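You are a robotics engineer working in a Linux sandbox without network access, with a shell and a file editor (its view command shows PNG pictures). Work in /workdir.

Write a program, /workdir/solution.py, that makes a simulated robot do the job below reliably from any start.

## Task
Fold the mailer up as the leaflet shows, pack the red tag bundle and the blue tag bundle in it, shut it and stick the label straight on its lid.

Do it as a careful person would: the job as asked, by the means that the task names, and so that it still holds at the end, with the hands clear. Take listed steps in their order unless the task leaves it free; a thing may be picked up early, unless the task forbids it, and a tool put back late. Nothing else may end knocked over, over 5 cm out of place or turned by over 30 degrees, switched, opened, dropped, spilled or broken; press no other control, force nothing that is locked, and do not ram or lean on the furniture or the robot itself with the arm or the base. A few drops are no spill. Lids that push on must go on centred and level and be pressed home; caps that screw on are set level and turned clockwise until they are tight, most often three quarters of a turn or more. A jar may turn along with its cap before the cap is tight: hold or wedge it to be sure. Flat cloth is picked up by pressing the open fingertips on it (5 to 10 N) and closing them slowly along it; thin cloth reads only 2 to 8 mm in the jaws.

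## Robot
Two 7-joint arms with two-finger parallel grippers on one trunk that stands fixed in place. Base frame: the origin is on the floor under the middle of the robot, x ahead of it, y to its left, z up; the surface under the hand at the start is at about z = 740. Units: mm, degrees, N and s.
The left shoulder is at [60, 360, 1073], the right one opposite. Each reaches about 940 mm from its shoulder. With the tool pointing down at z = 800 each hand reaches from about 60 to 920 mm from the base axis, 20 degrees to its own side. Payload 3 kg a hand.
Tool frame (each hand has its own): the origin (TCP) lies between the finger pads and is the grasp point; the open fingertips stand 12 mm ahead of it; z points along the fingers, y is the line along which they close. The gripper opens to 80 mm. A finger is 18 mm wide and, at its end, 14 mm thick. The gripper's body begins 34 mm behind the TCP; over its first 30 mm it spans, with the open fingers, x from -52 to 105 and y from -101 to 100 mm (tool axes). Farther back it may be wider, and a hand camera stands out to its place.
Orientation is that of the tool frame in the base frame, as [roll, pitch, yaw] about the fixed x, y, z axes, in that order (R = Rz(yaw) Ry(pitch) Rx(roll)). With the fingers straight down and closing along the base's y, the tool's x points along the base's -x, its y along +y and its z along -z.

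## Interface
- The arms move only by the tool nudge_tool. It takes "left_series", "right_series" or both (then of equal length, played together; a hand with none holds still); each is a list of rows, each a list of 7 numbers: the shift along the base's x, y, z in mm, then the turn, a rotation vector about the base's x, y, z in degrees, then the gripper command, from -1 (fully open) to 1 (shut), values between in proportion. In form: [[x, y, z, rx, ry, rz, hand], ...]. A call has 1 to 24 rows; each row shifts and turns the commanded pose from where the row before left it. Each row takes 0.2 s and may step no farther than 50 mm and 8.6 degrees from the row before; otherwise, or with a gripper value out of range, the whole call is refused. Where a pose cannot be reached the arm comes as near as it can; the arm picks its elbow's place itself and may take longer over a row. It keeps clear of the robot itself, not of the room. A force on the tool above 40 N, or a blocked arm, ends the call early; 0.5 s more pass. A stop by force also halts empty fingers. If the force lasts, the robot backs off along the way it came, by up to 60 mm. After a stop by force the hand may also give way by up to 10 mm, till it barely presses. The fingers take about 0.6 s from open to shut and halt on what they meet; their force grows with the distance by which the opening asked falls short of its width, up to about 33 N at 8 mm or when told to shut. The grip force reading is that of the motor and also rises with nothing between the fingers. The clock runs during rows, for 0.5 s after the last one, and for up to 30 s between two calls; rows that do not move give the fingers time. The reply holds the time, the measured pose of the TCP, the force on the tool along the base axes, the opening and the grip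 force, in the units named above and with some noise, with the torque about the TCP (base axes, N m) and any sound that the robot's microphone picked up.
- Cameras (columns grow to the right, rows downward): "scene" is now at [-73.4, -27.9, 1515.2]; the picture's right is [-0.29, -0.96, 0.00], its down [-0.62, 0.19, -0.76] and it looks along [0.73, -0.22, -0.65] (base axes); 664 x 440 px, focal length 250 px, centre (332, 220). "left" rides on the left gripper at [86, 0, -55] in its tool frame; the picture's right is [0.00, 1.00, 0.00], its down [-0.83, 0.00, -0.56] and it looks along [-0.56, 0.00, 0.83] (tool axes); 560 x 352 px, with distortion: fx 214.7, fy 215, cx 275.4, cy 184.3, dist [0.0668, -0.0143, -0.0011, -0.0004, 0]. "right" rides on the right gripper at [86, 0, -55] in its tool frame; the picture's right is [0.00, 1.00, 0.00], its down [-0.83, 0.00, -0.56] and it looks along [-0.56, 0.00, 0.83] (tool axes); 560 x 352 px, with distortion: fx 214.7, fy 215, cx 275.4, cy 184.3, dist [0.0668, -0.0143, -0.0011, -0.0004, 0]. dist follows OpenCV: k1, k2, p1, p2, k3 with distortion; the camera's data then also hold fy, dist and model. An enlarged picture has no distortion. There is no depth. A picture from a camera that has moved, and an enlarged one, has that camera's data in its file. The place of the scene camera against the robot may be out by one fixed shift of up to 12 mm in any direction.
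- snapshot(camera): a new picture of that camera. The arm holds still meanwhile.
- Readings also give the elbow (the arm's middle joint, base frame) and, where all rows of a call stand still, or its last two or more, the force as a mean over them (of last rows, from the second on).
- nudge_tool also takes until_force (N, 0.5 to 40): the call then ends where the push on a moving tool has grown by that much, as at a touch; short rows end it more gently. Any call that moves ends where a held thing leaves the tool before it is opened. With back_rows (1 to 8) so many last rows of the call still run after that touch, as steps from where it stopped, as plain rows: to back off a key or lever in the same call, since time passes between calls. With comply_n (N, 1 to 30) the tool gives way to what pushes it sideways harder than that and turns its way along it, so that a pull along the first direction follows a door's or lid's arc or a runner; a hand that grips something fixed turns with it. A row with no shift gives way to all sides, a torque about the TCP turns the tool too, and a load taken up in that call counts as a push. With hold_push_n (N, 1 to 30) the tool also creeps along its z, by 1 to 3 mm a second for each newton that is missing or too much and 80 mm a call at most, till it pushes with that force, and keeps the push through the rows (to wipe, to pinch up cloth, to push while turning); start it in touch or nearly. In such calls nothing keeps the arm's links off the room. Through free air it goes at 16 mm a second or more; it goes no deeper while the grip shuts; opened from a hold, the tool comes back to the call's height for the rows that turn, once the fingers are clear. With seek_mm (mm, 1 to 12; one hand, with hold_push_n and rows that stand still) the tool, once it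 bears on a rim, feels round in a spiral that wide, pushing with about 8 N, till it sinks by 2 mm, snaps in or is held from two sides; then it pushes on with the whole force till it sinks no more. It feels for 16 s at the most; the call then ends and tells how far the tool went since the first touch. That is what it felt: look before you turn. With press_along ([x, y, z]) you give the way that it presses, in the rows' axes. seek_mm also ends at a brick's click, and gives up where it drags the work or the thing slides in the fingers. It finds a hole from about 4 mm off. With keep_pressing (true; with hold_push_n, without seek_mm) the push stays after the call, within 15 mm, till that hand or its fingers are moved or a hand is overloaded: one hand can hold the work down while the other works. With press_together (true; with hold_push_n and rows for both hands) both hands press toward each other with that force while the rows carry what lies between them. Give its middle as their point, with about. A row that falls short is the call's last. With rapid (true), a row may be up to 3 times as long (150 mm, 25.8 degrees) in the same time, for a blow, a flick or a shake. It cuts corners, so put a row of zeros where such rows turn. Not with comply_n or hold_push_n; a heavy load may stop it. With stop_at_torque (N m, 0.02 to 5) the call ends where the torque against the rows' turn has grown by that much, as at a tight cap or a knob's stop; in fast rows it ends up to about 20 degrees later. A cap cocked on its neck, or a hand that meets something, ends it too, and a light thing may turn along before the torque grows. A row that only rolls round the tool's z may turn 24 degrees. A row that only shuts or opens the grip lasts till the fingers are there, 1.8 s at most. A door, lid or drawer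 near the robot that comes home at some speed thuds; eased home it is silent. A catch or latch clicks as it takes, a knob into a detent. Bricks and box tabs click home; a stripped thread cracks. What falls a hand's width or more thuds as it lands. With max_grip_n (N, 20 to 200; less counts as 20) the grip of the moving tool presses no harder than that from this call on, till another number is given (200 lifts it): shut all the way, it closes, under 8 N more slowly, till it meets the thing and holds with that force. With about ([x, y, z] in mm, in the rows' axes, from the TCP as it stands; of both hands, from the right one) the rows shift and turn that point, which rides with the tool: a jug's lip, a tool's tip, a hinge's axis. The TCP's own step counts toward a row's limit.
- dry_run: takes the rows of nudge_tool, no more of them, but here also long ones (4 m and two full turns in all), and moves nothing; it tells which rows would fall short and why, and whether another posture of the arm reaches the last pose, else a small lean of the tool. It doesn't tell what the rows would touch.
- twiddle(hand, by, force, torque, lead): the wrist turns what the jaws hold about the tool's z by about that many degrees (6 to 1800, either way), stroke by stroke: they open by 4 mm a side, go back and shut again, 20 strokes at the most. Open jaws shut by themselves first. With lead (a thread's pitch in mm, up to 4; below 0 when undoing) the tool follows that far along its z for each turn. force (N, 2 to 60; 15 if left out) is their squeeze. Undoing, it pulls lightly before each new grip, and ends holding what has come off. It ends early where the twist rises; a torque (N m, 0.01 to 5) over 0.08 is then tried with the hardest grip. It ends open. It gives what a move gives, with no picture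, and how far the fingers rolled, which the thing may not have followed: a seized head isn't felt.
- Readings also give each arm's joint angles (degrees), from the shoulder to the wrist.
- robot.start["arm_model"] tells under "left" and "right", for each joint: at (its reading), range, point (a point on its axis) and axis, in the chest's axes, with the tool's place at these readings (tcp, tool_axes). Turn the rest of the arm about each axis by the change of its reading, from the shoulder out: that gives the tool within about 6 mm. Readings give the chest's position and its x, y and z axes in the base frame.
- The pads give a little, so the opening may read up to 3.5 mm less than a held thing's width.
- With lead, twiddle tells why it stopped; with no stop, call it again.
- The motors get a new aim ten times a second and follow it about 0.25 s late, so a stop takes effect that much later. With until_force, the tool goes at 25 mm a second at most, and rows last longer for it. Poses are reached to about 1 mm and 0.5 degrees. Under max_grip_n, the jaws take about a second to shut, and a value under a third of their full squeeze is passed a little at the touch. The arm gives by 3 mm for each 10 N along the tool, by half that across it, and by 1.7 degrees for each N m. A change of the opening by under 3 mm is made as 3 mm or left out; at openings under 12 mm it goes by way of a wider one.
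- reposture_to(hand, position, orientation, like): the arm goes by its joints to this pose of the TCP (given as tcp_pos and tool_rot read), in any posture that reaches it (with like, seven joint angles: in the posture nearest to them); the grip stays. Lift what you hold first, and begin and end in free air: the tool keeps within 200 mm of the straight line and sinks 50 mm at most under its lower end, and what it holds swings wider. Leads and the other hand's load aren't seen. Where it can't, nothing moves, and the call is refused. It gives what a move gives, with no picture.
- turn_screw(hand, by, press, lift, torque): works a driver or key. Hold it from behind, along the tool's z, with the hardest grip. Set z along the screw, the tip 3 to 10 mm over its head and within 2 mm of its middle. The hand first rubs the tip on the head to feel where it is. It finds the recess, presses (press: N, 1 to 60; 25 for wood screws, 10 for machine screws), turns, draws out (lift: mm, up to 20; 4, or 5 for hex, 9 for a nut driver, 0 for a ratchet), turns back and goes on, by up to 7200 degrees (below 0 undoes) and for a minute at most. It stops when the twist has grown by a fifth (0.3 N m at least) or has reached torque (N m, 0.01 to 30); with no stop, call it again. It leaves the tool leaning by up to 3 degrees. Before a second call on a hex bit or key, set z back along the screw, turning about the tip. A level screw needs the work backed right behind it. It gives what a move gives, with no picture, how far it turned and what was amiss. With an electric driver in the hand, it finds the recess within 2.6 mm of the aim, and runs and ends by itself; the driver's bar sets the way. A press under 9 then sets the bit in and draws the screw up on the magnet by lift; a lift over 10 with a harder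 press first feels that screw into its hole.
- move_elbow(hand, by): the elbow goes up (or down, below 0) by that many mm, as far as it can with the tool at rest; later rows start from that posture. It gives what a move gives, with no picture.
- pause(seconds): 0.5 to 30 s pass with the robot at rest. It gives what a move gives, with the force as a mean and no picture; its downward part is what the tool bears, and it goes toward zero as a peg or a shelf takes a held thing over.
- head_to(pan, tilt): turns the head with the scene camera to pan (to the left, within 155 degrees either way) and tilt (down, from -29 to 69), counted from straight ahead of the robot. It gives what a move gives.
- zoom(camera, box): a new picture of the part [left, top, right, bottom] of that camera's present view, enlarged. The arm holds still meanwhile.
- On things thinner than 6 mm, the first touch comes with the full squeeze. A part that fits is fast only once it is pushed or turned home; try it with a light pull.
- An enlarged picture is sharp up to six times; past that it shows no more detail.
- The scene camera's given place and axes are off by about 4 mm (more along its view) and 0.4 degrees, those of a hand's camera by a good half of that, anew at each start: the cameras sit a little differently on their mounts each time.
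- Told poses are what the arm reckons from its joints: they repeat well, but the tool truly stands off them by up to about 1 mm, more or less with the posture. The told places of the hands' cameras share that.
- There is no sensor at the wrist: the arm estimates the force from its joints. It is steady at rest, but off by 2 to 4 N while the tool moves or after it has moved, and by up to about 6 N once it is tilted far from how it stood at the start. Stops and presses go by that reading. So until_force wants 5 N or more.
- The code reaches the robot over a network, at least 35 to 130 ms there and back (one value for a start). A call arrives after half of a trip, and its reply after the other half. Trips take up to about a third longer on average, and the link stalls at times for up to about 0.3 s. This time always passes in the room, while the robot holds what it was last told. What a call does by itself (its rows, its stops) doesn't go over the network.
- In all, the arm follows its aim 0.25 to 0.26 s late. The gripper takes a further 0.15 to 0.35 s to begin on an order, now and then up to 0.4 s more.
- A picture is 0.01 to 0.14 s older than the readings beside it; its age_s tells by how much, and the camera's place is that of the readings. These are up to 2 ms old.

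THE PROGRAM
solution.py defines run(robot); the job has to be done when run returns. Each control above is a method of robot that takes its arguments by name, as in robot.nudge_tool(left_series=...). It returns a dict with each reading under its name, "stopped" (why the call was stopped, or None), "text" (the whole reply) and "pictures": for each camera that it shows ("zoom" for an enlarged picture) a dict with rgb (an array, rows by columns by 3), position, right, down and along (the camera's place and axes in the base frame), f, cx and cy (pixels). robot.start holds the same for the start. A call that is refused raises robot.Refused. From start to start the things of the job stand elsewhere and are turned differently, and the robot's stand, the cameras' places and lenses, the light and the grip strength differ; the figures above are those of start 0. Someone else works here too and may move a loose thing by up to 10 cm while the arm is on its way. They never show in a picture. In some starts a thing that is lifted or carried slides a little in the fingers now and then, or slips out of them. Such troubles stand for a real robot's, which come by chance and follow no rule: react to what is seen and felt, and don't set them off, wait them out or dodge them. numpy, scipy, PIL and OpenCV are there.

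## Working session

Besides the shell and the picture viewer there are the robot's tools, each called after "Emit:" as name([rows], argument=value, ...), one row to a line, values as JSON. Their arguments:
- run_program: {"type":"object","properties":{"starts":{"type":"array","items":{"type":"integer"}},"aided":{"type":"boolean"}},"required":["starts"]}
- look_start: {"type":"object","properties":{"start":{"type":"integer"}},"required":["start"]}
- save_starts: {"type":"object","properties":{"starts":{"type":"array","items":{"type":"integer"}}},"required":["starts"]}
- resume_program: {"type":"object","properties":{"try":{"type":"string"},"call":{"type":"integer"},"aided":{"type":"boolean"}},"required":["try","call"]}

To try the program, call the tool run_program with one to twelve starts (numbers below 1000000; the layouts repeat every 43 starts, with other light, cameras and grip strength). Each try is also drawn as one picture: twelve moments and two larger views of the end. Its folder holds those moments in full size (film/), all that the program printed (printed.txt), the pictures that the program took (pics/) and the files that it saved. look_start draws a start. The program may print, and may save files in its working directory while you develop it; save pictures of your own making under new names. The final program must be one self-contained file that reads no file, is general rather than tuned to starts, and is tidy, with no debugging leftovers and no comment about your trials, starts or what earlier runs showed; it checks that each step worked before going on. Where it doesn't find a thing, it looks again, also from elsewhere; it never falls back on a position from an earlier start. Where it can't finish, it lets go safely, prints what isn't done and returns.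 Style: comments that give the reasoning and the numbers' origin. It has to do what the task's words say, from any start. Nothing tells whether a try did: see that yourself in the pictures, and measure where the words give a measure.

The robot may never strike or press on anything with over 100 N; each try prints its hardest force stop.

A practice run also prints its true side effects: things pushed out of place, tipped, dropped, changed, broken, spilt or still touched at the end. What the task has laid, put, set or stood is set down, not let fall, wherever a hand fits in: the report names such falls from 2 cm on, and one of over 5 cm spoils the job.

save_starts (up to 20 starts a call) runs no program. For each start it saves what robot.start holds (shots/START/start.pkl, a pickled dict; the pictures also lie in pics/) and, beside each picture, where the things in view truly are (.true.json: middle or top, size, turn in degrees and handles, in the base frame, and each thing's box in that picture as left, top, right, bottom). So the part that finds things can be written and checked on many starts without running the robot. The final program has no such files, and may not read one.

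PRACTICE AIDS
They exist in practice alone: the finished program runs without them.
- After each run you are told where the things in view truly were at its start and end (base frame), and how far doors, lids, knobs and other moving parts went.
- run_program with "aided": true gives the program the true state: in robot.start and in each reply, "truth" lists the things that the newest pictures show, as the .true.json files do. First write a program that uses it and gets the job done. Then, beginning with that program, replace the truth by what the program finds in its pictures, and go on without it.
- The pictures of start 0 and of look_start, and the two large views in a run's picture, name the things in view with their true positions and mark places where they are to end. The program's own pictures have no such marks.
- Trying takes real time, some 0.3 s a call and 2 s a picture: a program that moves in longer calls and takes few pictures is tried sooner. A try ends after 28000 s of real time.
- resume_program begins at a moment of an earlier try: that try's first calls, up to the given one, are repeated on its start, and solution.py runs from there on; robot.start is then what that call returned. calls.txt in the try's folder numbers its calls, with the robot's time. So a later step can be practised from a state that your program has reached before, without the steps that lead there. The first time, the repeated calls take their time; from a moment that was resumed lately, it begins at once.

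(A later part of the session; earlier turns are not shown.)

View /workdir/t.png

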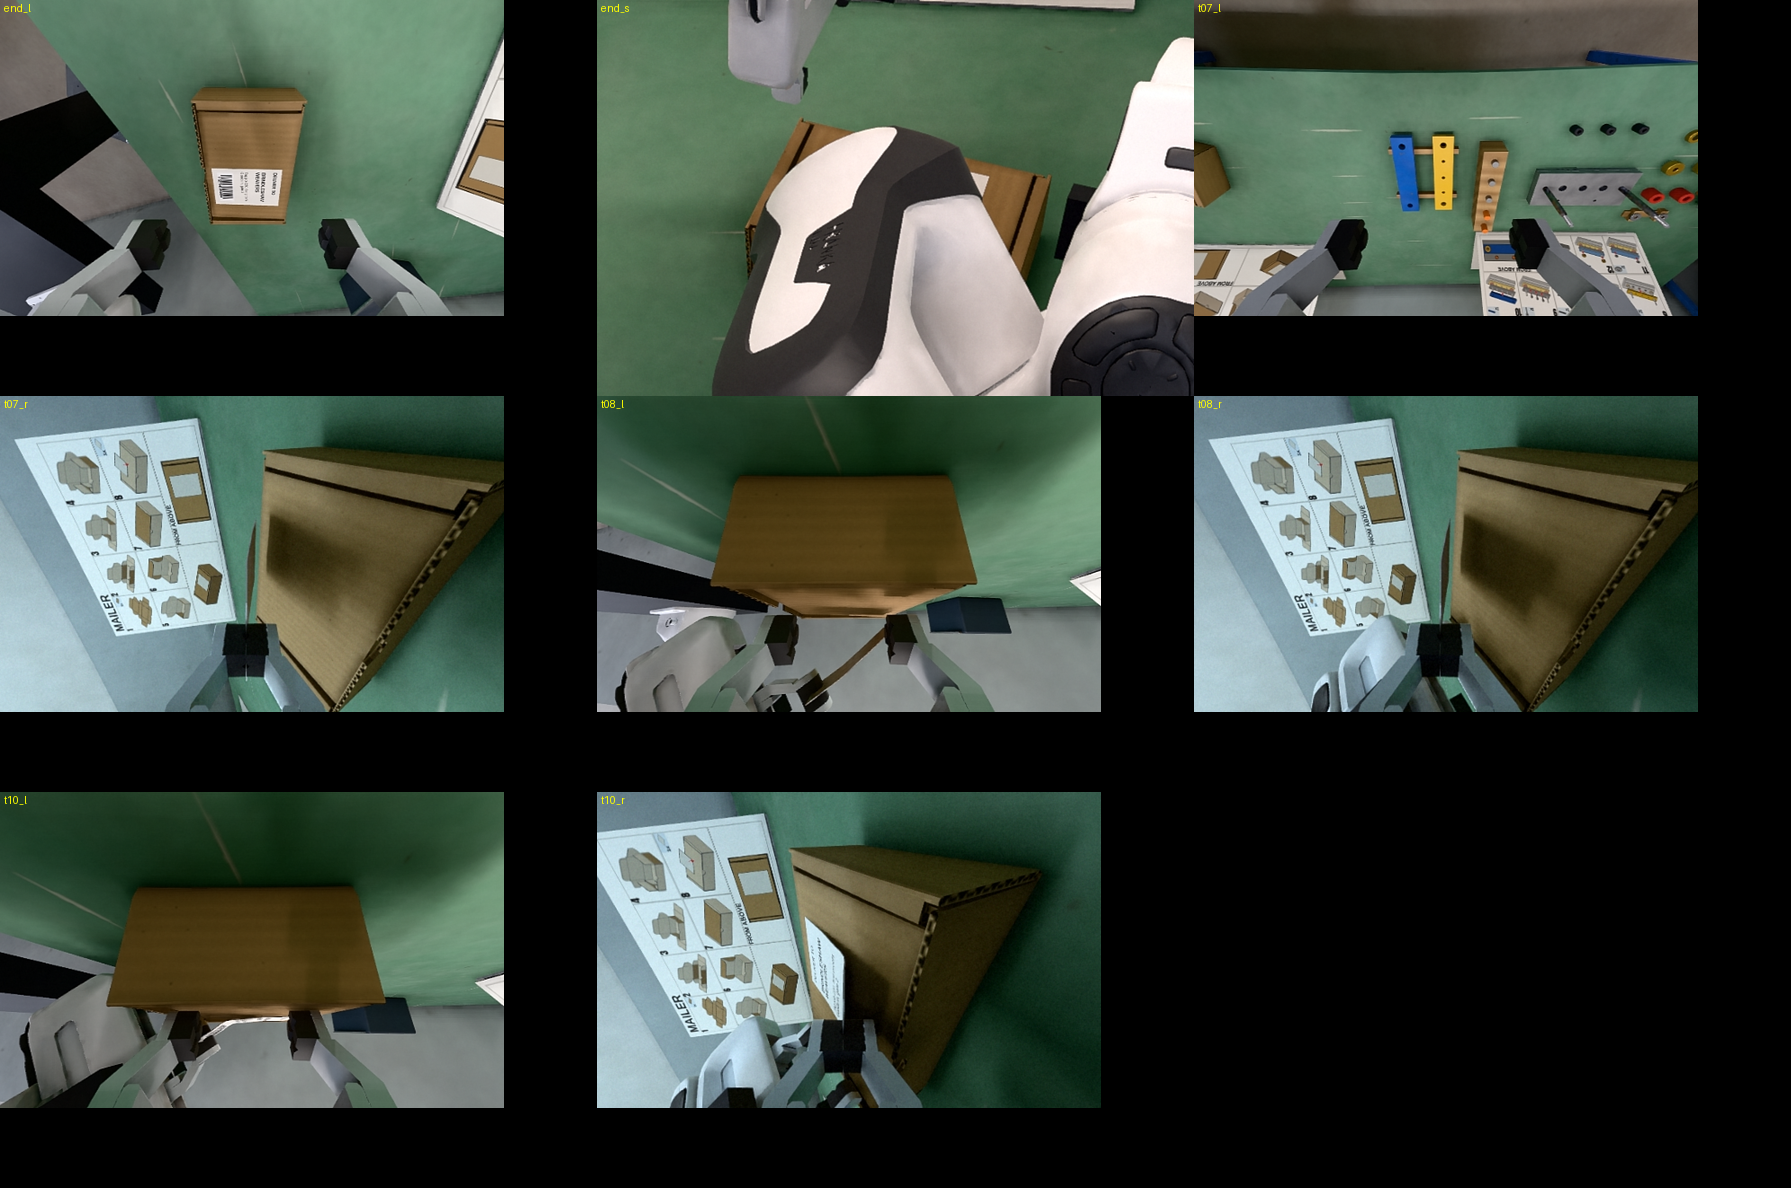

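View /workdir/start0/pics/000_scene.png

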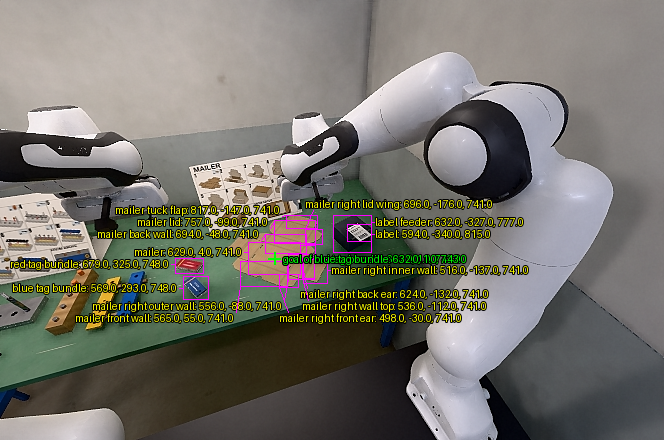

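```bash
cd /workdir; wc -l src/*.py dev/*; cat src/a_geometry.py src/b_card.py
```

```text
    76 src/a_geometry.py
   100 src/b_card.py
   251 src/c_vision.py
   192 src/d_robot.py
   544 src/e_job.py
   156 src/f_finish.py
    19 dev/a1.py
    17 dev/a2.py
    16 dev/b.sh
    46 dev/card.py
    21 dev/chain.py
    67 dev/chk.py
    24 dev/col.py
    25 dev/e1.py
    24 dev/e2.py
    17 dev/e3.py
    17 dev/e4.py
    39 dev/e5.py
    18 dev/e6.py
    10 dev/e7.py
    12 dev/e8.py
    12 dev/e9.py
    58 dev/fake.py
    23 dev/geo.py
    86 dev/hook.py
    15 dev/k1.py
    31 dev/k2.py
     7 dev/k3.py
    18 dev/k4.py
     4 dev/k5.py
     9 dev/k6.py
     9 dev/k7.py
    28 dev/kin.py
     7 dev/lay.py
     6 dev/lay2.py
    21 dev/lay3.py
   130 dev/lib.py
    14 dev/load.py
     2 dev/mk.sh
    13 dev/mont.py
     2 dev/r.py
    28 dev/s1.py
    81 dev/s2.py
    52 dev/s3.py
    64 dev/s4.py
    30 dev/s5.py
     7 dev/sim.py
     6 dev/top.py
    28 dev/util.py
    24 dev/v1.py
    16 dev/v2.py
    14 dev/v3.py
    12 dev/v4.py
  2548 total
import contextlib
import math

import cv2
import numpy as np
from scipy import ndimage, optimize
from scipy.spatial.transform import Rotation

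TABLE = 740.0       # height of the table top in the base frame
TOP_THICKNESS = 30.0
X, Y, Z = np.eye(3)


class Trouble(Exception):
    """A step did not work; the message says what was seen or felt."""


# ------------------------------------------------------------------ geometry

def cos(deg):
    return np.cos(np.radians(deg))


def sin(deg):
    return np.sin(np.radians(deg))


def wrap(deg, period=360):
    return (deg + period / 2) % period - period / 2


def heading(deg):
    return np.array([cos(deg), sin(deg), 0.0])


def turn(axis, deg):
    return Rotation.from_rotvec(np.asarray(axis) * np.radians(deg) / np.linalg.norm(axis)).as_matrix()


def steps(start, end, most):
    """Even steps of at most `most`, without the start and with the end."""
    return np.linspace(start, end, max(1, math.ceil(abs(end - start) / most - 1e-6)) + 1)[1:]


class Frame:
    """A place on the table. Calling it turns its own coordinates (z above the table) into base ones."""

    def __init__(self, x, y, yaw):
        self.x, self.y, self.yaw = float(x), float(y), float(yaw)
        self.origin = np.array([x, y, TABLE])
        self.axes = np.array([heading(yaw), heading(yaw + 90), Z]).T

    def __call__(self, x, y, z=0.0):
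        return self.origin + self.way(x, y, z)

    def way(self, x, y, z=0.0):
        return self.axes @ np.array([x, y, z], float)

    def to_base(self, points):
        return self.origin + points @ self.axes.T

    def to_own(self, points):
        return (points - self.origin) @ self.axes

    def toward(self, other, share):
        x, y, _ = self.origin + (other.origin - self.origin) * share
        return Frame(x, y, self.yaw + wrap(other.yaw - self.yaw) * share)

    def gap(self, other, radius=100):
        """How far a point that far from the middle moves, at most, between the two places."""
        return np.linalg.norm(other.origin - self.origin) + radius * abs(np.radians(wrap(other.yaw - self.yaw)))

    def __str__(self):
        return f'({self.x:.1f}, {self.y:.1f}) turned {wrap(self.yaw):.1f}'


# ------------------------------------------------------------------ the mailer's shape
# Own axes: origin in the middle of the floor panel, x to the right, y toward the lid.
# All sizes are measured on top views of the flat blank.

HALF_CARD = 1.25    # half the card's thickness; creases lie this high above the table
DEPTH = 54.0        # from the middle to the front and back creases
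WIDTH = 88.3        # from the middle to the side creases
WALL = 57.0         # height of the walls
LID = 104.6         # from the lid's crease to the tuck flap's
RIM = WALL + HALF_CARD


def oblong(x0, x1, y0, y1):
    return [(x0, y0), (x1, y0), (x1, y1), (x0, y1)]


def list_panels():
    """name: (parent, a point on the crease, the axis it folds up about, outline in the flat blank)."""
    ear = [(85, 57.5), (131.5, 57.5), (135.5, 61), (135.5, 94), (111, 108), (85, 109.5)]
    wing = [(77, 114), (88, 115.5), (100, 124), (111, 138), (125.5, 158), (125.5, 192.5), (77, 210)]
    tuck = [(-72.5, 215.6), (72.5, 215.6), (72.5, 252), (58, 267), (-58, 267), (-72.5, 252)]
    panels = {'floor': (None, (0, 0), X, oblong(-WIDTH, WIDTH, -DEPTH, DEPTH)),
              'front': ('floor', (0, -DEPTH), -X, oblong(-85, 85, -111, -DEPTH)),
              'back': ('floor', (0, DEPTH), X, oblong(-85, 85, DEPTH, 111)),
              'lid': ('back', (0, 111), X, oblong(-77.5, 77.5, 111, 215.6)),
              'tuck': ('lid', (0, 215.6), X, tuck)}
    for side, s in (('right', 1), ('left', -1)):
        for name, parent, x, outline in (
                ('front ear', 'front', 85, [(x, -y) for x, y in ear]),
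                ('back ear', 'back', 85, ear),
                ('wing', 'lid', 77, wing),
                ('outer', 'floor', WIDTH, oblong(WIDTH, 145.3, -55.7, 55.7)),
                ('top', side + ' outer', 145.3, oblong(145.3, 152, -52, 52)),
                ('inner', side + ' top', 152, [(152, -52), (209, -49), (209, 49), (152, 52)])):
            panels[f'{side} {name}'] = (parent, (s * x, 0), -s * Y, [(s * u, v) for u, v in outline])
    return panels


PANELS = list_panels()


def panel_poses(folds):
    """One 4 x 4 matrix for each panel, from the flat blank to the mailer folded by these angles."""
    poses = {None: np.eye(4)}
    for name, (parent, point, axis, _) in PANELS.items():
        poses[name] = poses[parent]
        if folds.get(name):
            crease, fold = np.array([*point, HALF_CARD]), np.eye(4)
            fold[:3, :3] = turn(axis, folds[name])
            fold[:3, 3] = crease - fold[:3, :3] @ crease
            poses[name] = poses[parent] @ fold
    return np.array([poses[name] for name in PANELS])


class Shape:
    """Flat faces and points along their borders, each riding on one part (a panel) of a thing."""

    def __init__(self, outlines, heights, poses):
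        self.poses, self.faces = poses, []
        border, inside = [], []
        for part, outline in enumerate(np.array(o, float) for o in outlines):
            for z in heights:
                self.faces.append((part, np.c_[outline, np.full(len(outline), z)]))
                for a, b in zip(outline, np.roll(outline, -1, 0)):
                    count = max(1, int(np.linalg.norm(b - a) / 5))
                    along = (b - a) / np.linalg.norm(b - a)
                    border += [(part, *(a + (b - a) * (k + .5) / count), z, *along, 0) for k in range(count)]
            low, high = outline.min(0) + 5, outline.max(0) - 5
            inside += [(part, x, y, max(heights))
                       for x in np.linspace(low[0], high[0], int((high - low)[0] / 20) + 2)
                       for y in np.linspace(low[1], high[1], int((high - low)[1] / 20) + 2)
                       if cv2.pointPolygonTest(outline.astype(np.float32), (x, y), True) > 3]
        self.border, self.inside = np.array(border), np.array(inside)

    def place(self, rows, frame, folds):
        """Base coordinates of rows of (part, x, y, z)."""
        poses = self.poses(folds)[rows[:, 0].astype(int)]
        return frame.to_base(np.einsum('nij,nj->ni', poses[:, :3, :3], rows[:, 1:4]) + poses[:, :3, 3])

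    def polygons(self, frame, folds):
        poses = self.poses(folds)
        return [frame.to_base(face @ poses[part, :3, :3].T + poses[part, :3, 3]) for part, face in self.faces]


MAILER = Shape([panel[3] for panel in PANELS.values()], (0, 2 * HALF_CARD), panel_poses)


def level_pose(folds):
    """Pose of a flat face at the height folds['z'], tipped about its y axis by folds['tip']."""
    pose = np.eye(4)
    pose[:3, :3], pose[2, 3] = turn(Y, folds.get('tip', 0)), folds['z']
    return pose[None]


BUNDLE = Shape([oblong(-46, 46, -19.5, 19.5)], (0,), level_pose)    # the top tag
LABEL = Shape([oblong(-30, 30, -42.5, 42.5)], (0,), level_pose)     # its text reads upright from -y
BUNDLE_HEIGHT = 17.0
FEEDER_HEIGHT = 75.0
```

```bash
cd /workdir; cat src/c_vision.py
```

```text
# ------------------------------------------------------------------ seeing

class View:
    """A picture, its camera and what its colours say."""

    def __init__(self, data, mount=np.zeros(6)):
        self.data, self.mount = data, mount
        self.height, self.width = data['rgb'].shape[:2]
        self.rgb = cv2.GaussianBlur(data['rgb'].astype(np.float32), (0, 0), .7)
        r, g, b = np.moveaxis(self.rgb + 6, 2, 0)      # the 6 quiets the grain in dark places
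        # Log ratios to green do not change with the light's strength. Typical (red, blue): table (-0.33, -0.27),
        # card (0.2, -0.33), red tags (1.1, 0.1), blue tags (-0.4, 0.42), paper (0.02, -0.03).
        red, blue = np.log(r / g), np.log(b / g)
        self.value = self.rgb.max(2)
        green = (red < -.12) & (blue < 0) & (self.value > 30)
        if green.mean() > .02:      # the well-lit part of the table tells the camera's colour cast
            green &= g >= np.median(g[green])
            red, blue = red - np.median(red[green]) - .33, blue - np.median(blue[green]) - .27
        self.table = (red < -.09) & (blue < -.07) & (blue > -.57) & (self.value > 15)
        self.card = (red > .02) & (red < .7) & (blue < -.16) & (self.value > 25)
        self.red = (red > .55) & (blue > -.2)
        self.blue = (blue > .24) & (red < -.05) & (self.value > 45)
        self.paper = (abs(red - .04) < .18) & (abs(blue) < .15) & (self.value > 85)
        self.warmth = r - g

    def camera(self, mount=None):
        """Place and axes of the camera, set right by `mount`: a shift and a turn (degrees) in its own axes."""
        mount = self.mount if mount is None else mount
        axes = np.array([self.data[k] for k in ('right', 'down', 'along')], float)
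        return (self.data['position'] + mount[:3] @ axes,
                Rotation.from_rotvec(np.radians(mount[3:])).as_matrix() @ axes)

    def project(self, points, mount=None):
        """Pixels of base points; those behind or far beside the camera land well outside the picture."""
        place, axes = self.camera(mount)
        x, y, z = np.moveaxis((points - place) @ axes.T, -1, 0)
        x, y = x / np.maximum(z, 1), y / np.maximum(z, 1)
        if self.data.get('dist') is not None:
            k1, k2, p1, p2, k3 = self.data['dist']
            r2 = np.minimum(x * x + y * y, 3)
            scale = 1 + r2 * (k1 + r2 * (k2 + r2 * k3))
            cx, cy = np.clip(x, -2, 2), np.clip(y, -2, 2)
            x, y = (x * scale + 2 * p1 * cx * cy + p2 * (r2 + 2 * cx * cx),
                    y * scale + 2 * p2 * cx * cy + p1 * (r2 + 2 * cy * cy))
        f = self.data['f']
        return np.stack([self.data['cx'] + f * x, self.data['cy'] + self.data.get('fy', f) * y], -1)

    @staticmethod
    def sample(image, pixels):
        return ndimage.map_coordinates(image.astype(np.float32), [pixels[..., 1], pixels[..., 0]], order=1)

    def cover(self, polygons):
        """The pixels that these faces cover."""
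        mask = np.zeros((self.height, self.width), np.uint8)
        for polygon in polygons:
            rim = np.concatenate([np.linspace(a, b, 4, endpoint=False) for a, b in zip(polygon, np.roll(polygon, -1, 0))])
            cv2.fillPoly(mask, [np.round(np.clip(self.project(rim), -2e4, 2e4) * 16).astype(np.int32)], 1, shift=4)
        return mask

    def from_above(self, image, z=0.0):
        """The image as it lies on the level z above the table, on the grid MAP."""
        return self.sample(image, self.project(MAP + Z * z))


CELL = 3.0          # mm; about one pixel of the scene camera on the table
MAP = np.stack([*np.meshgrid(np.arange(150, 1100, CELL), np.arange(-750, 700, CELL), indexing='ij')], -1)
MAP = np.dstack([MAP, np.full(MAP.shape[:2], TABLE)])


def search(view, score, shape, folds, guess, reach, swing):
    """The place within `reach` mm and `swing` degrees of the guess where the shape covers most of `score`."""
    points = shape.place(shape.inside, Frame(0, 0, 0), folds) - Z * TABLE
    while reach > 3:
        shifts = np.linspace(-reach, reach, 2 * int(np.clip(reach / 22, 4, 20)) + 1)
        shifts = np.array([(guess.x + x, guess.y + y, TABLE) for x in shifts for y in shifts])
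        turns = np.linspace(-swing, swing, 2 * int(np.clip(swing / 10, 3, 18)) + 1)
        means = np.array([view.sample(score, view.project(
            shifts[:, None] + points @ Frame(0, 0, guess.yaw + a).axes.T)).mean(1) for a in turns])
        # Near-equal places are averaged, because the points keep off the border and so leave some play.
        a, k = np.unravel_index(means.argmax(), means.shape)
        close = np.argwhere(means >= means.max() - .002)
        close = close[(abs(close[:, 0] - a) <= 2) & (np.linalg.norm(shifts[close[:, 1]] - shifts[k], axis=1) < 25)]
        guess = Frame(*shifts[close[:, 1], :2].mean(0), guess.yaw + turns[close[:, 0]].mean())
        reach, swing = 1.2 * (shifts[1, 1] - shifts[0, 1]), 1.2 * (turns[1] - turns[0])
    return guess, means.max()


def match_border(view, shape, frame, folds, colours, reach):
    """Pair the shape's outline in the picture with steps from the thing's colour to its ground's.

    Gives the border rows that found a step within `reach` pixels, the step's pixel and the way across it.
    """
    thing, ground, contrast = colours(view)
    rows = shape.border
    pixels = view.project(shape.place(rows, frame, folds))
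    along = view.project(shape.place(np.c_[rows[:, 0], rows[:, 1:4] + rows[:, 4:]], frame, folds)) - pixels
    across = along[:, ::-1] * (1, -1) / np.maximum(np.linalg.norm(along, axis=1), 1e-6)[:, None]
    cover = view.cover(shape.polygons(frame, folds))
    ahead, behind = view.sample(cover, pixels + 1.6 * across), view.sample(cover, pixels - 1.6 * across)
    across *= np.sign(behind - ahead)[:, None]
    keep = (abs(ahead - behind) > .6) & (abs(pixels - (view.width / 2, view.height / 2)) <
                                         (view.width / 2 - 6, view.height / 2 - 6)).all(1)
    rows, pixels, across = rows[keep], pixels[keep], across[keep]
    offsets = np.arange(-reach - 5, reach + 5.1, .5)
    line = pixels[:, None] + offsets[:, None] * across[:, None]
    thing, ground, contrast = (view.sample(image, line) for image in (thing, ground, contrast))
    # At each offset: the thing 2 to 5 pixels inward, its ground as far outward, and the level midway between.
    count = len(offsets) - 20
    inward = lambda a: np.mean([a[:, k:k + count] for k in range(0, 7, 2)], 0)
    outward = lambda a: np.mean([a[:, k:k + count] for k in range(14, 21, 2)], 0)
    level = contrast[:, 10:-10] - (inward(contrast) + outward(contrast)) / 2
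    good = (inward(thing) > .6) & (outward(ground) > .6)
    crossing = good[:, :-1] & (level[:, :-1] > 0) & (level[:, 1:] <= 0)
    offsets = offsets[10:-11] + .5 * level[:, :-1] / np.maximum(level[:, :-1] - level[:, 1:], 1e-6)
    nearest = np.where(crossing, abs(offsets), np.inf).argmin(1)
    offsets, found = offsets[np.arange(len(rows)), nearest], crossing.any(1)
    return rows[found], (pixels + offsets[:, None] * across)[found], across[found]


def card_on_table(view):
    return view.card, view.table, view.warmth


class Fit:
    """A shape laid on its outline in some views.

    `loose` gives, for each fold to be measured along with the place, how many degrees its guess may be off.
    With `mounts` (one camera name for each view) those cameras' mounting errors are solved for too.
    """

    def __init__(self, views, shape, frame, folds=None, loose=None, colours=card_on_table,
                 reaches=(12, 6, 3, 2), mounts=()):
        folds, loose, names = folds or {}, loose or {}, sorted(set(mounts))
        start = np.array([frame.x, frame.y, frame.yaw, *(folds[k] for k in loose), *np.zeros(6 * len(names))])
        # A hand camera is said to be off by about 2 mm and 0.25 degrees.
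        spread = np.array([30, 30, 15, *loose.values(), *[2, 2, 3, .25, .25, .25] * len(names)])

        def unpack(state):
            self.frame = Frame(*state[:3])
            self.folds = {**folds, **dict(zip(loose, state[3:]))}
            self.mounts = dict(zip(names, state[3 + len(loose):].reshape(-1, 6)))
            for view, name in zip(views, mounts):
                view.mount = self.mounts[name]

        def misses(state):
            unpack(state)
            return np.concatenate([
                ((view.project(shape.place(rows, self.frame, self.folds)) - pixels) * across).sum(1)
                for view, (rows, pixels, across) in zip(views, pairs)])

        state = start
        for reach in reaches:
            unpack(state)
            pairs = [match_border(view, shape, self.frame, self.folds, colours, reach) for view in views]
            # Neighbouring points err alike, so each counts for less than its half pixel of scatter suggests.
            state = optimize.least_squares(
                lambda s: np.r_[misses(s) / 2, (s - start) / spread], state,
                loss='soft_l1', f_scale=reach / 8, x_scale=spread, max_nfev=12).x
        close = abs(misses(state)) < 1.2
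        parts = np.concatenate([rows[:, 0] for rows, _, _ in pairs]).astype(int)
        self.support = int(close.sum())
        self.seen = dict(zip(PANELS, np.bincount(parts[close], minlength=len(PANELS))))
        # The share of the thing's surface where the ground shows instead: near zero if the fit is right.
        inside = shape.place(shape.inside, self.frame, self.folds)
        self.bare = max(view.sample(colours(view)[1], view.project(inside)).mean() for view in views)


def patches(mask):
    """(frame, length, width) of each patch of a mask on the grid MAP; the frame's x runs along the length."""
    mask = cv2.morphologyEx(mask.astype(np.uint8), cv2.MORPH_CLOSE, np.ones((5, 5), np.uint8))   # closes over print
    mask = cv2.morphologyEx(mask, cv2.MORPH_OPEN, cv2.getStructuringElement(cv2.MORPH_ELLIPSE, (7, 7)))  # drops glints
    labels, count = ndimage.label(mask)
    for k in range(1, count + 1):
        (x, y), (a, b), yaw = cv2.minAreaRect(MAP[labels == k][:, :2].astype(np.float32))
        yield Frame(x, y, yaw + 90 * (b > a)), max(a, b) + CELL, min(a, b) + CELL


def see_edge(view):
    """x of the table's front edge, which runs square to the robot; None if too little of it shows."""
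    green = ndimage.binary_erosion(view.from_above(view.table) > .5, np.ones((5, 1)), origin=(-2, 0))
    in_view = view.from_above(np.ones_like(view.table)) > .5
    columns = [k for k in np.flatnonzero(green.any(0)) if abs(MAP[0, k, 1]) < 500
               and in_view[max(green[:, k].argmax() - 4, 0), k]]
    if len(columns) < 40:
        return None
    # Things that hang over the edge or hide it only ever put the first green farther off.
    x = np.percentile(MAP[green[:, columns].argmax(0), 0, 0], 25) - CELL / 2
    # From in front, the green begins at the foot of the top's front face.
    place = view.camera()[0]
    return x + max(x - place[0], 0) * TOP_THICKNESS / (place[2] - TABLE)


def see_leaflet(view, edge):
    """x of the nearest point of the leaflet, the one white patch much larger than the label; or infinity."""
    before_robot = (MAP[..., 0] > edge + 100) & (abs(MAP[..., 1]) < 320)
    labels, count = ndimage.label(ndimage.binary_opening((view.from_above(view.paper) > .5) & before_robot, np.ones((3, 3))))
    return min([np.inf, *(MAP[labels == k][:, 0].min() for k in range(1, count + 1)
                          if (labels == k).sum() * CELL ** 2 > 12000)])


def see_bundles(view, colour, edge):
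    """Frames of the patches on the table that have a bundle's colour and size, the likeliest first."""
    found = [(abs(length - 92) + abs(width - 39), frame) for frame, length, width
             in patches(view.from_above(getattr(view, colour), BUNDLE_HEIGHT) > .5)
             if 60 < length < 112 and 25 < width < 56 and frame.x > edge - 20]
    return [fit_bundle(view, colour, frame, BUNDLE_HEIGHT).frame for _, frame in sorted(found, key=lambda f: f[0])]


def fit_bundle(view, colour, frame, z, loose=None):
    mask = getattr(view, colour)
    channel = view.rgb[..., 0 if colour == 'red' else 2]
    return Fit([view], BUNDLE, frame, {'z': z, 'tip': 0}, loose,
               lambda v: (mask, ~mask, channel - v.rgb[..., 1]), (12, 6, 3))


def fit_label(view, frame, z):
    return Fit([view], LABEL, frame, {'z': z}, None,
               lambda v: (v.paper, ~v.paper, v.rgb.min(2)), (12, 8, 4, 2))


def see_label(view):
    """Frame of the label, with its free end toward -y; or None. It is the white patch on a near-black block."""
    value, table, paper = (view.from_above(image, FEEDER_HEIGHT) for image in (view.value, view.table, view.paper))
    best, most = None, .55
    for frame, length, width in patches(paper > .5):
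        if not (62 < length < 112 and 45 < width < 100):       # the feeder's shiny peeling edge may widen it
            continue
        near = np.linalg.norm(MAP[..., :2] - frame.origin[:2], axis=-1) < 110
        dark = (value[near] < .4 * np.median(value[near & (paper > .5)])) & (table[near] < .5)
        for yaw in range(-150, -29, 3):     # the feeder faces whoever works here
            guess = Frame(frame.x, frame.y, yaw)
            x, y, _ = guess.to_own(MAP[near]).T
            # The block's top shows beside the label's fixed half and beyond that end.
            top = (abs(x) < 54) & (abs(y - 42) < 45) & ((abs(x) > 33) | (y > 46))
            share = dark[top].mean() * (1 + paper[near][(abs(x) < 30) & (abs(y) < 42)].mean()) / 2
            if share > most:
                best, most = guess, share
    return best and fit_label(view, best, FEEDER_HEIGHT).frame


def see_blank(view, edge):
    """Fit of the flat blank, wherever it lies on the table; or None."""
    # The floor is as brown as the card, so what lies before the edge counts neither for nor against a place.
    rim = [(edge, y) for y in np.linspace(-900, 900, 25)] + [(1500, 900), (1500, -900)]
    top = view.cover([np.array([(x, y, TABLE) for x, y in rim])])
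    score = view.card * top - view.table.astype(float)
    frame, share = search(view, score, MAILER, {}, Frame(edge + 190, -50, 0), 380, 180)
    fit = Fit([view], MAILER, frame)
    return fit if share > .4 and fit.support > 120 and fit.bare < .04 else None
```

```bash
cd /workdir; cat src/d_robot.py
```

```text
# ------------------------------------------------------------------ moving

HANDS = ('left', 'right')
TIP = 12.4          # fingertips ahead of the TCP
FINGER = 14.0       # a fingertip's thickness
SHOULDER = {'left': np.array([60, 360, 1073.]), 'right': np.array([60, -360, 1073.])}


class Pose:
    """Place of the TCP, the tool's axes as columns, and the opening in mm."""

    def __init__(self, place, axes, opening):
        self.place, self.axes, self.opening = np.asarray(place, float), axes, opening

    def shifted(self, shift):
        return Pose(self.place + shift, self.axes, self.opening)

    def raised(self, height):
        return self.shifted(Z * height)

    def backed(self, distance):
        return self.shifted(-self.axes[:, 2] * distance)

    def opened(self, opening):
        return Pose(self.place, self.axes, opening)

    def turned(self, point, axis, deg):
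        rotation = turn(axis, deg)
        return Pose(point + rotation @ (self.place - point), rotation @ self.axes, self.opening)


def tool_axes(pointing, camera):
    """The fingers point along `pointing`, and the hand's camera stands out toward `camera`."""
    z = pointing / np.linalg.norm(pointing)
    x = camera - z * (camera @ z)
    x /= np.linalg.norm(x)
    return np.column_stack([x, np.cross(z, x), z])


def downward(camera, toward=X, lean=0.0):
    """Tool axes pointing down, with the wrist leaning by `lean` degrees `toward` a level direction."""
    return turn(np.cross(Z, toward), lean) @ tool_axes(-Z, camera)


def stretch(hand, pose):
    """Shoulder to wrist, from the arm model: the wrist is 207 behind the TCP and 88 aside; 719 is full stretch."""
    wrist = pose.backed(207).place - SHOULDER[hand]
    along = wrist @ pose.axes[:, 2]
    return np.hypot(along, np.sqrt(wrist @ wrist - along ** 2) - 88)


class Section:
    """An upright plane across a crease, in which a hand folds: u runs along `way`, h up from `origin`.

    The jaws close in that plane. `roll` leans the wrist toward +u, `pitch` toward the camera's side.
    """

    def __init__(self, origin, way, camera):
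        self.origin, self.way, self.camera = origin, way, camera

    def pose(self, u, h, roll, opening, across=0.0, ahead=0.0, pitch=0.0):
        """The point of the tool `across` toward +u and `ahead` of the TCP comes to (u, h)."""
        rolled = turn(np.cross(Z, self.way), roll)
        place = self.origin + self.way * u + Z * h - rolled @ (self.way * across - Z * ahead)
        return Pose(place, rolled @ downward(self.camera, self.camera, pitch), opening)

    def arc(self, radius, fold, *rest, **options):
        """The same for a point on a flap that lay toward -u and is folded up by `fold`."""
        return self.pose(-radius * cos(fold), HALF_CARD + radius * sin(fold), *rest, **options)


class Arms:
    """The robot's controls, with poses in place of rows."""

    def __init__(self, robot):
        self.robot, self.reply, self.heard = robot, robot.start, ''
        self.aim = {hand: self.pose(hand) for hand in HANDS}
        self.mounts = {camera: np.zeros(6) for camera in (*HANDS, 'scene')}

    def pose(self, hand):
        axes = Rotation.from_euler('xyz', self.reply[hand + '_tool_rot'], degrees=True).as_matrix()
        return Pose(self.reply[hand + '_tcp_pos'], axes, self.opening(hand))

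    def opening(self, hand):
        return self.reply[hand + '_gripper_width']

    def force(self, hand):
        return np.array(self.reply[hand + '_wrist_force'])

    def sync(self, *hands):
        """Rows count from the robot's own aim, which drifts from ours; at rest in free air it is the pose."""
        for hand in hands:
            self.aim[hand] = self.pose(hand).opened(self.aim[hand].opening)

    def call(self, control, **arguments):
        self.reply = getattr(self.robot, control)(**arguments)
        self.heard += ''.join(line for line in self.reply['text'].splitlines() if 'heard' in line)
        return self.reply

    def split(self, ways, step, swing):
        """For each hand, its aim and the poses from there on, all hands in step."""
        series = {hand: [self.aim[hand]] for hand in ways}
        for k in range(max(map(len, ways.values()))):
            legs = {hand: (series[hand][-1], way[min(k, len(way) - 1)]) for hand, way in ways.items()}
            count = max(1, *(math.ceil(max(np.linalg.norm(row[:3]) / step, np.linalg.norm(row[3:6]) / swing) - 1e-6)
                             for row in (self.row(*leg) for leg in legs.values())))
            for hand, (a, b) in legs.items():
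                row = np.array(self.row(a, b))
                series[hand] += [Pose(a.place + row[:3] * t,
                                      Rotation.from_rotvec(np.radians(row[3:6]) * t).as_matrix() @ a.axes, b.opening)
                                 for t in np.arange(1, count + 1) / count]
        return series

    @staticmethod
    def row(a, b):
        rotation = np.degrees(Rotation.from_matrix(b.axes @ a.axes.T).as_rotvec())
        return [*map(float, b.place - a.place), *map(float, rotation), float(np.clip(1 - b.opening / 40, -1, 1))]

    def move(self, left=None, right=None, step=40.0, swing=8.0, **options):
        """Take one hand or both through a pose or a list of poses; `step` and `swing` limit each 0.2 s."""
        ways = {hand: way if isinstance(way, list) else [way]
                for hand, way in zip(HANDS, (left, right)) if way is not None}
        jolts = 0
        for _ in range(8):
            series = self.split(ways, step, swing)
            for first in range(0, len(series[next(iter(ways))]) - 1, 24):
                part = {hand: poses[first:first + 25] for hand, poses in series.items()}
                reply = self.call('nudge_tool', **options, **{
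                    hand + '_series': list(map(self.row, poses, poses[1:])) for hand, poses in part.items()})
                self.aim.update({hand: poses[-1] for hand, poses in part.items()})
                if reply['stopped'] or 'out of reach' in reply['text']:
                    break
            else:
                return
            # A stop takes the press off a hand that holds the work down, so that hand has to press anew.
            pressing = {hand: [self.aim[hand]] for hand in HANDS if hand not in ways
                        and np.linalg.norm(self.aim[hand].place - self.pose(hand).place) > 2.5}
            self.sync(*HANDS)
            # A flap that slides off both fingers counts as a lost load, and card that catches for a moment as
            # an overload. Neither harms, so go on from the nearest row; the steps check their grips themselves.
            jolts += 'left the tool' not in reply['text']
            if jolts > 2 or not reply['stopped']:
                raise Trouble(f"the {' and '.join(ways)} hand stopped: {reply['stopped'] or 'out of reach'}")
            done = np.argmin(sum(np.linalg.norm([self.row(self.pose(hand), pose.opened(40)) for pose in poses], axis=1)
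                                 for hand, poses in part.items()))
            ways = {hand: poses[first + done:] + poses[-1:] for hand, poses in series.items()} | pressing
        raise Trouble('the moves kept ending early')

    def go(self, hand, way, **options):
        self.move(**{hand: way}, **options)

    def grip(self, hand, opening, rows=4, **options):
        """Set the opening in place; the fingers take up to 0.6 s and start 0.15 to 0.75 s late."""
        self.go(hand, [self.aim[hand].opened(opening)] * rows, **options)

    def settle(self, hand, pose, **options):
        """Come to a pose in free air within a millimetre."""
        self.go(hand, [pose] * 2, **options)
        self.sync(hand)

    def swing_to(self, hand, pose, *postures):
        """Go by the joints, in the first of these postures (seven angles) that the robot accepts."""
        orientation = Rotation.from_matrix(pose.axes).as_euler('xyz', degrees=True)
        for like in postures:
            try:
                reply = self.call('reposture_to', hand=hand, position=pose.place.tolist(),
                                  orientation=orientation.tolist(), like=list(map(float, like)))
            except self.robot.Refused as refusal:
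                why = refusal
                continue
            self.sync(hand)
            if reply['stopped']:
                raise Trouble(f"the {hand} arm stopped: {reply['stopped']}")
            return
        raise Trouble(f'the {hand} arm cannot get there: {why}')

    def wait(self, seconds):
        self.call('pause', seconds=seconds)

    def look(self, camera):
        return View(self.robot.snapshot(camera=camera)['pictures'][camera], self.mounts[camera])

    def zoom(self, view, centre, radius):
        """The scene camera's picture of that much round a point; `view` is a whole one from that camera."""
        middle = view.project(centre)
        half = min(radius * view.data['f'] / np.linalg.norm(centre - view.data['position']), view.width / 2 - 1)
        half = half * np.array([1, view.height / view.width])
        middle = np.clip(middle, half, (view.width - 1, view.height - 1) - half)
        box = [int(v) for v in (*(middle - half), *(middle + half))]
        return View(self.robot.zoom(camera='scene', box=box)['pictures']['zoom'])
```

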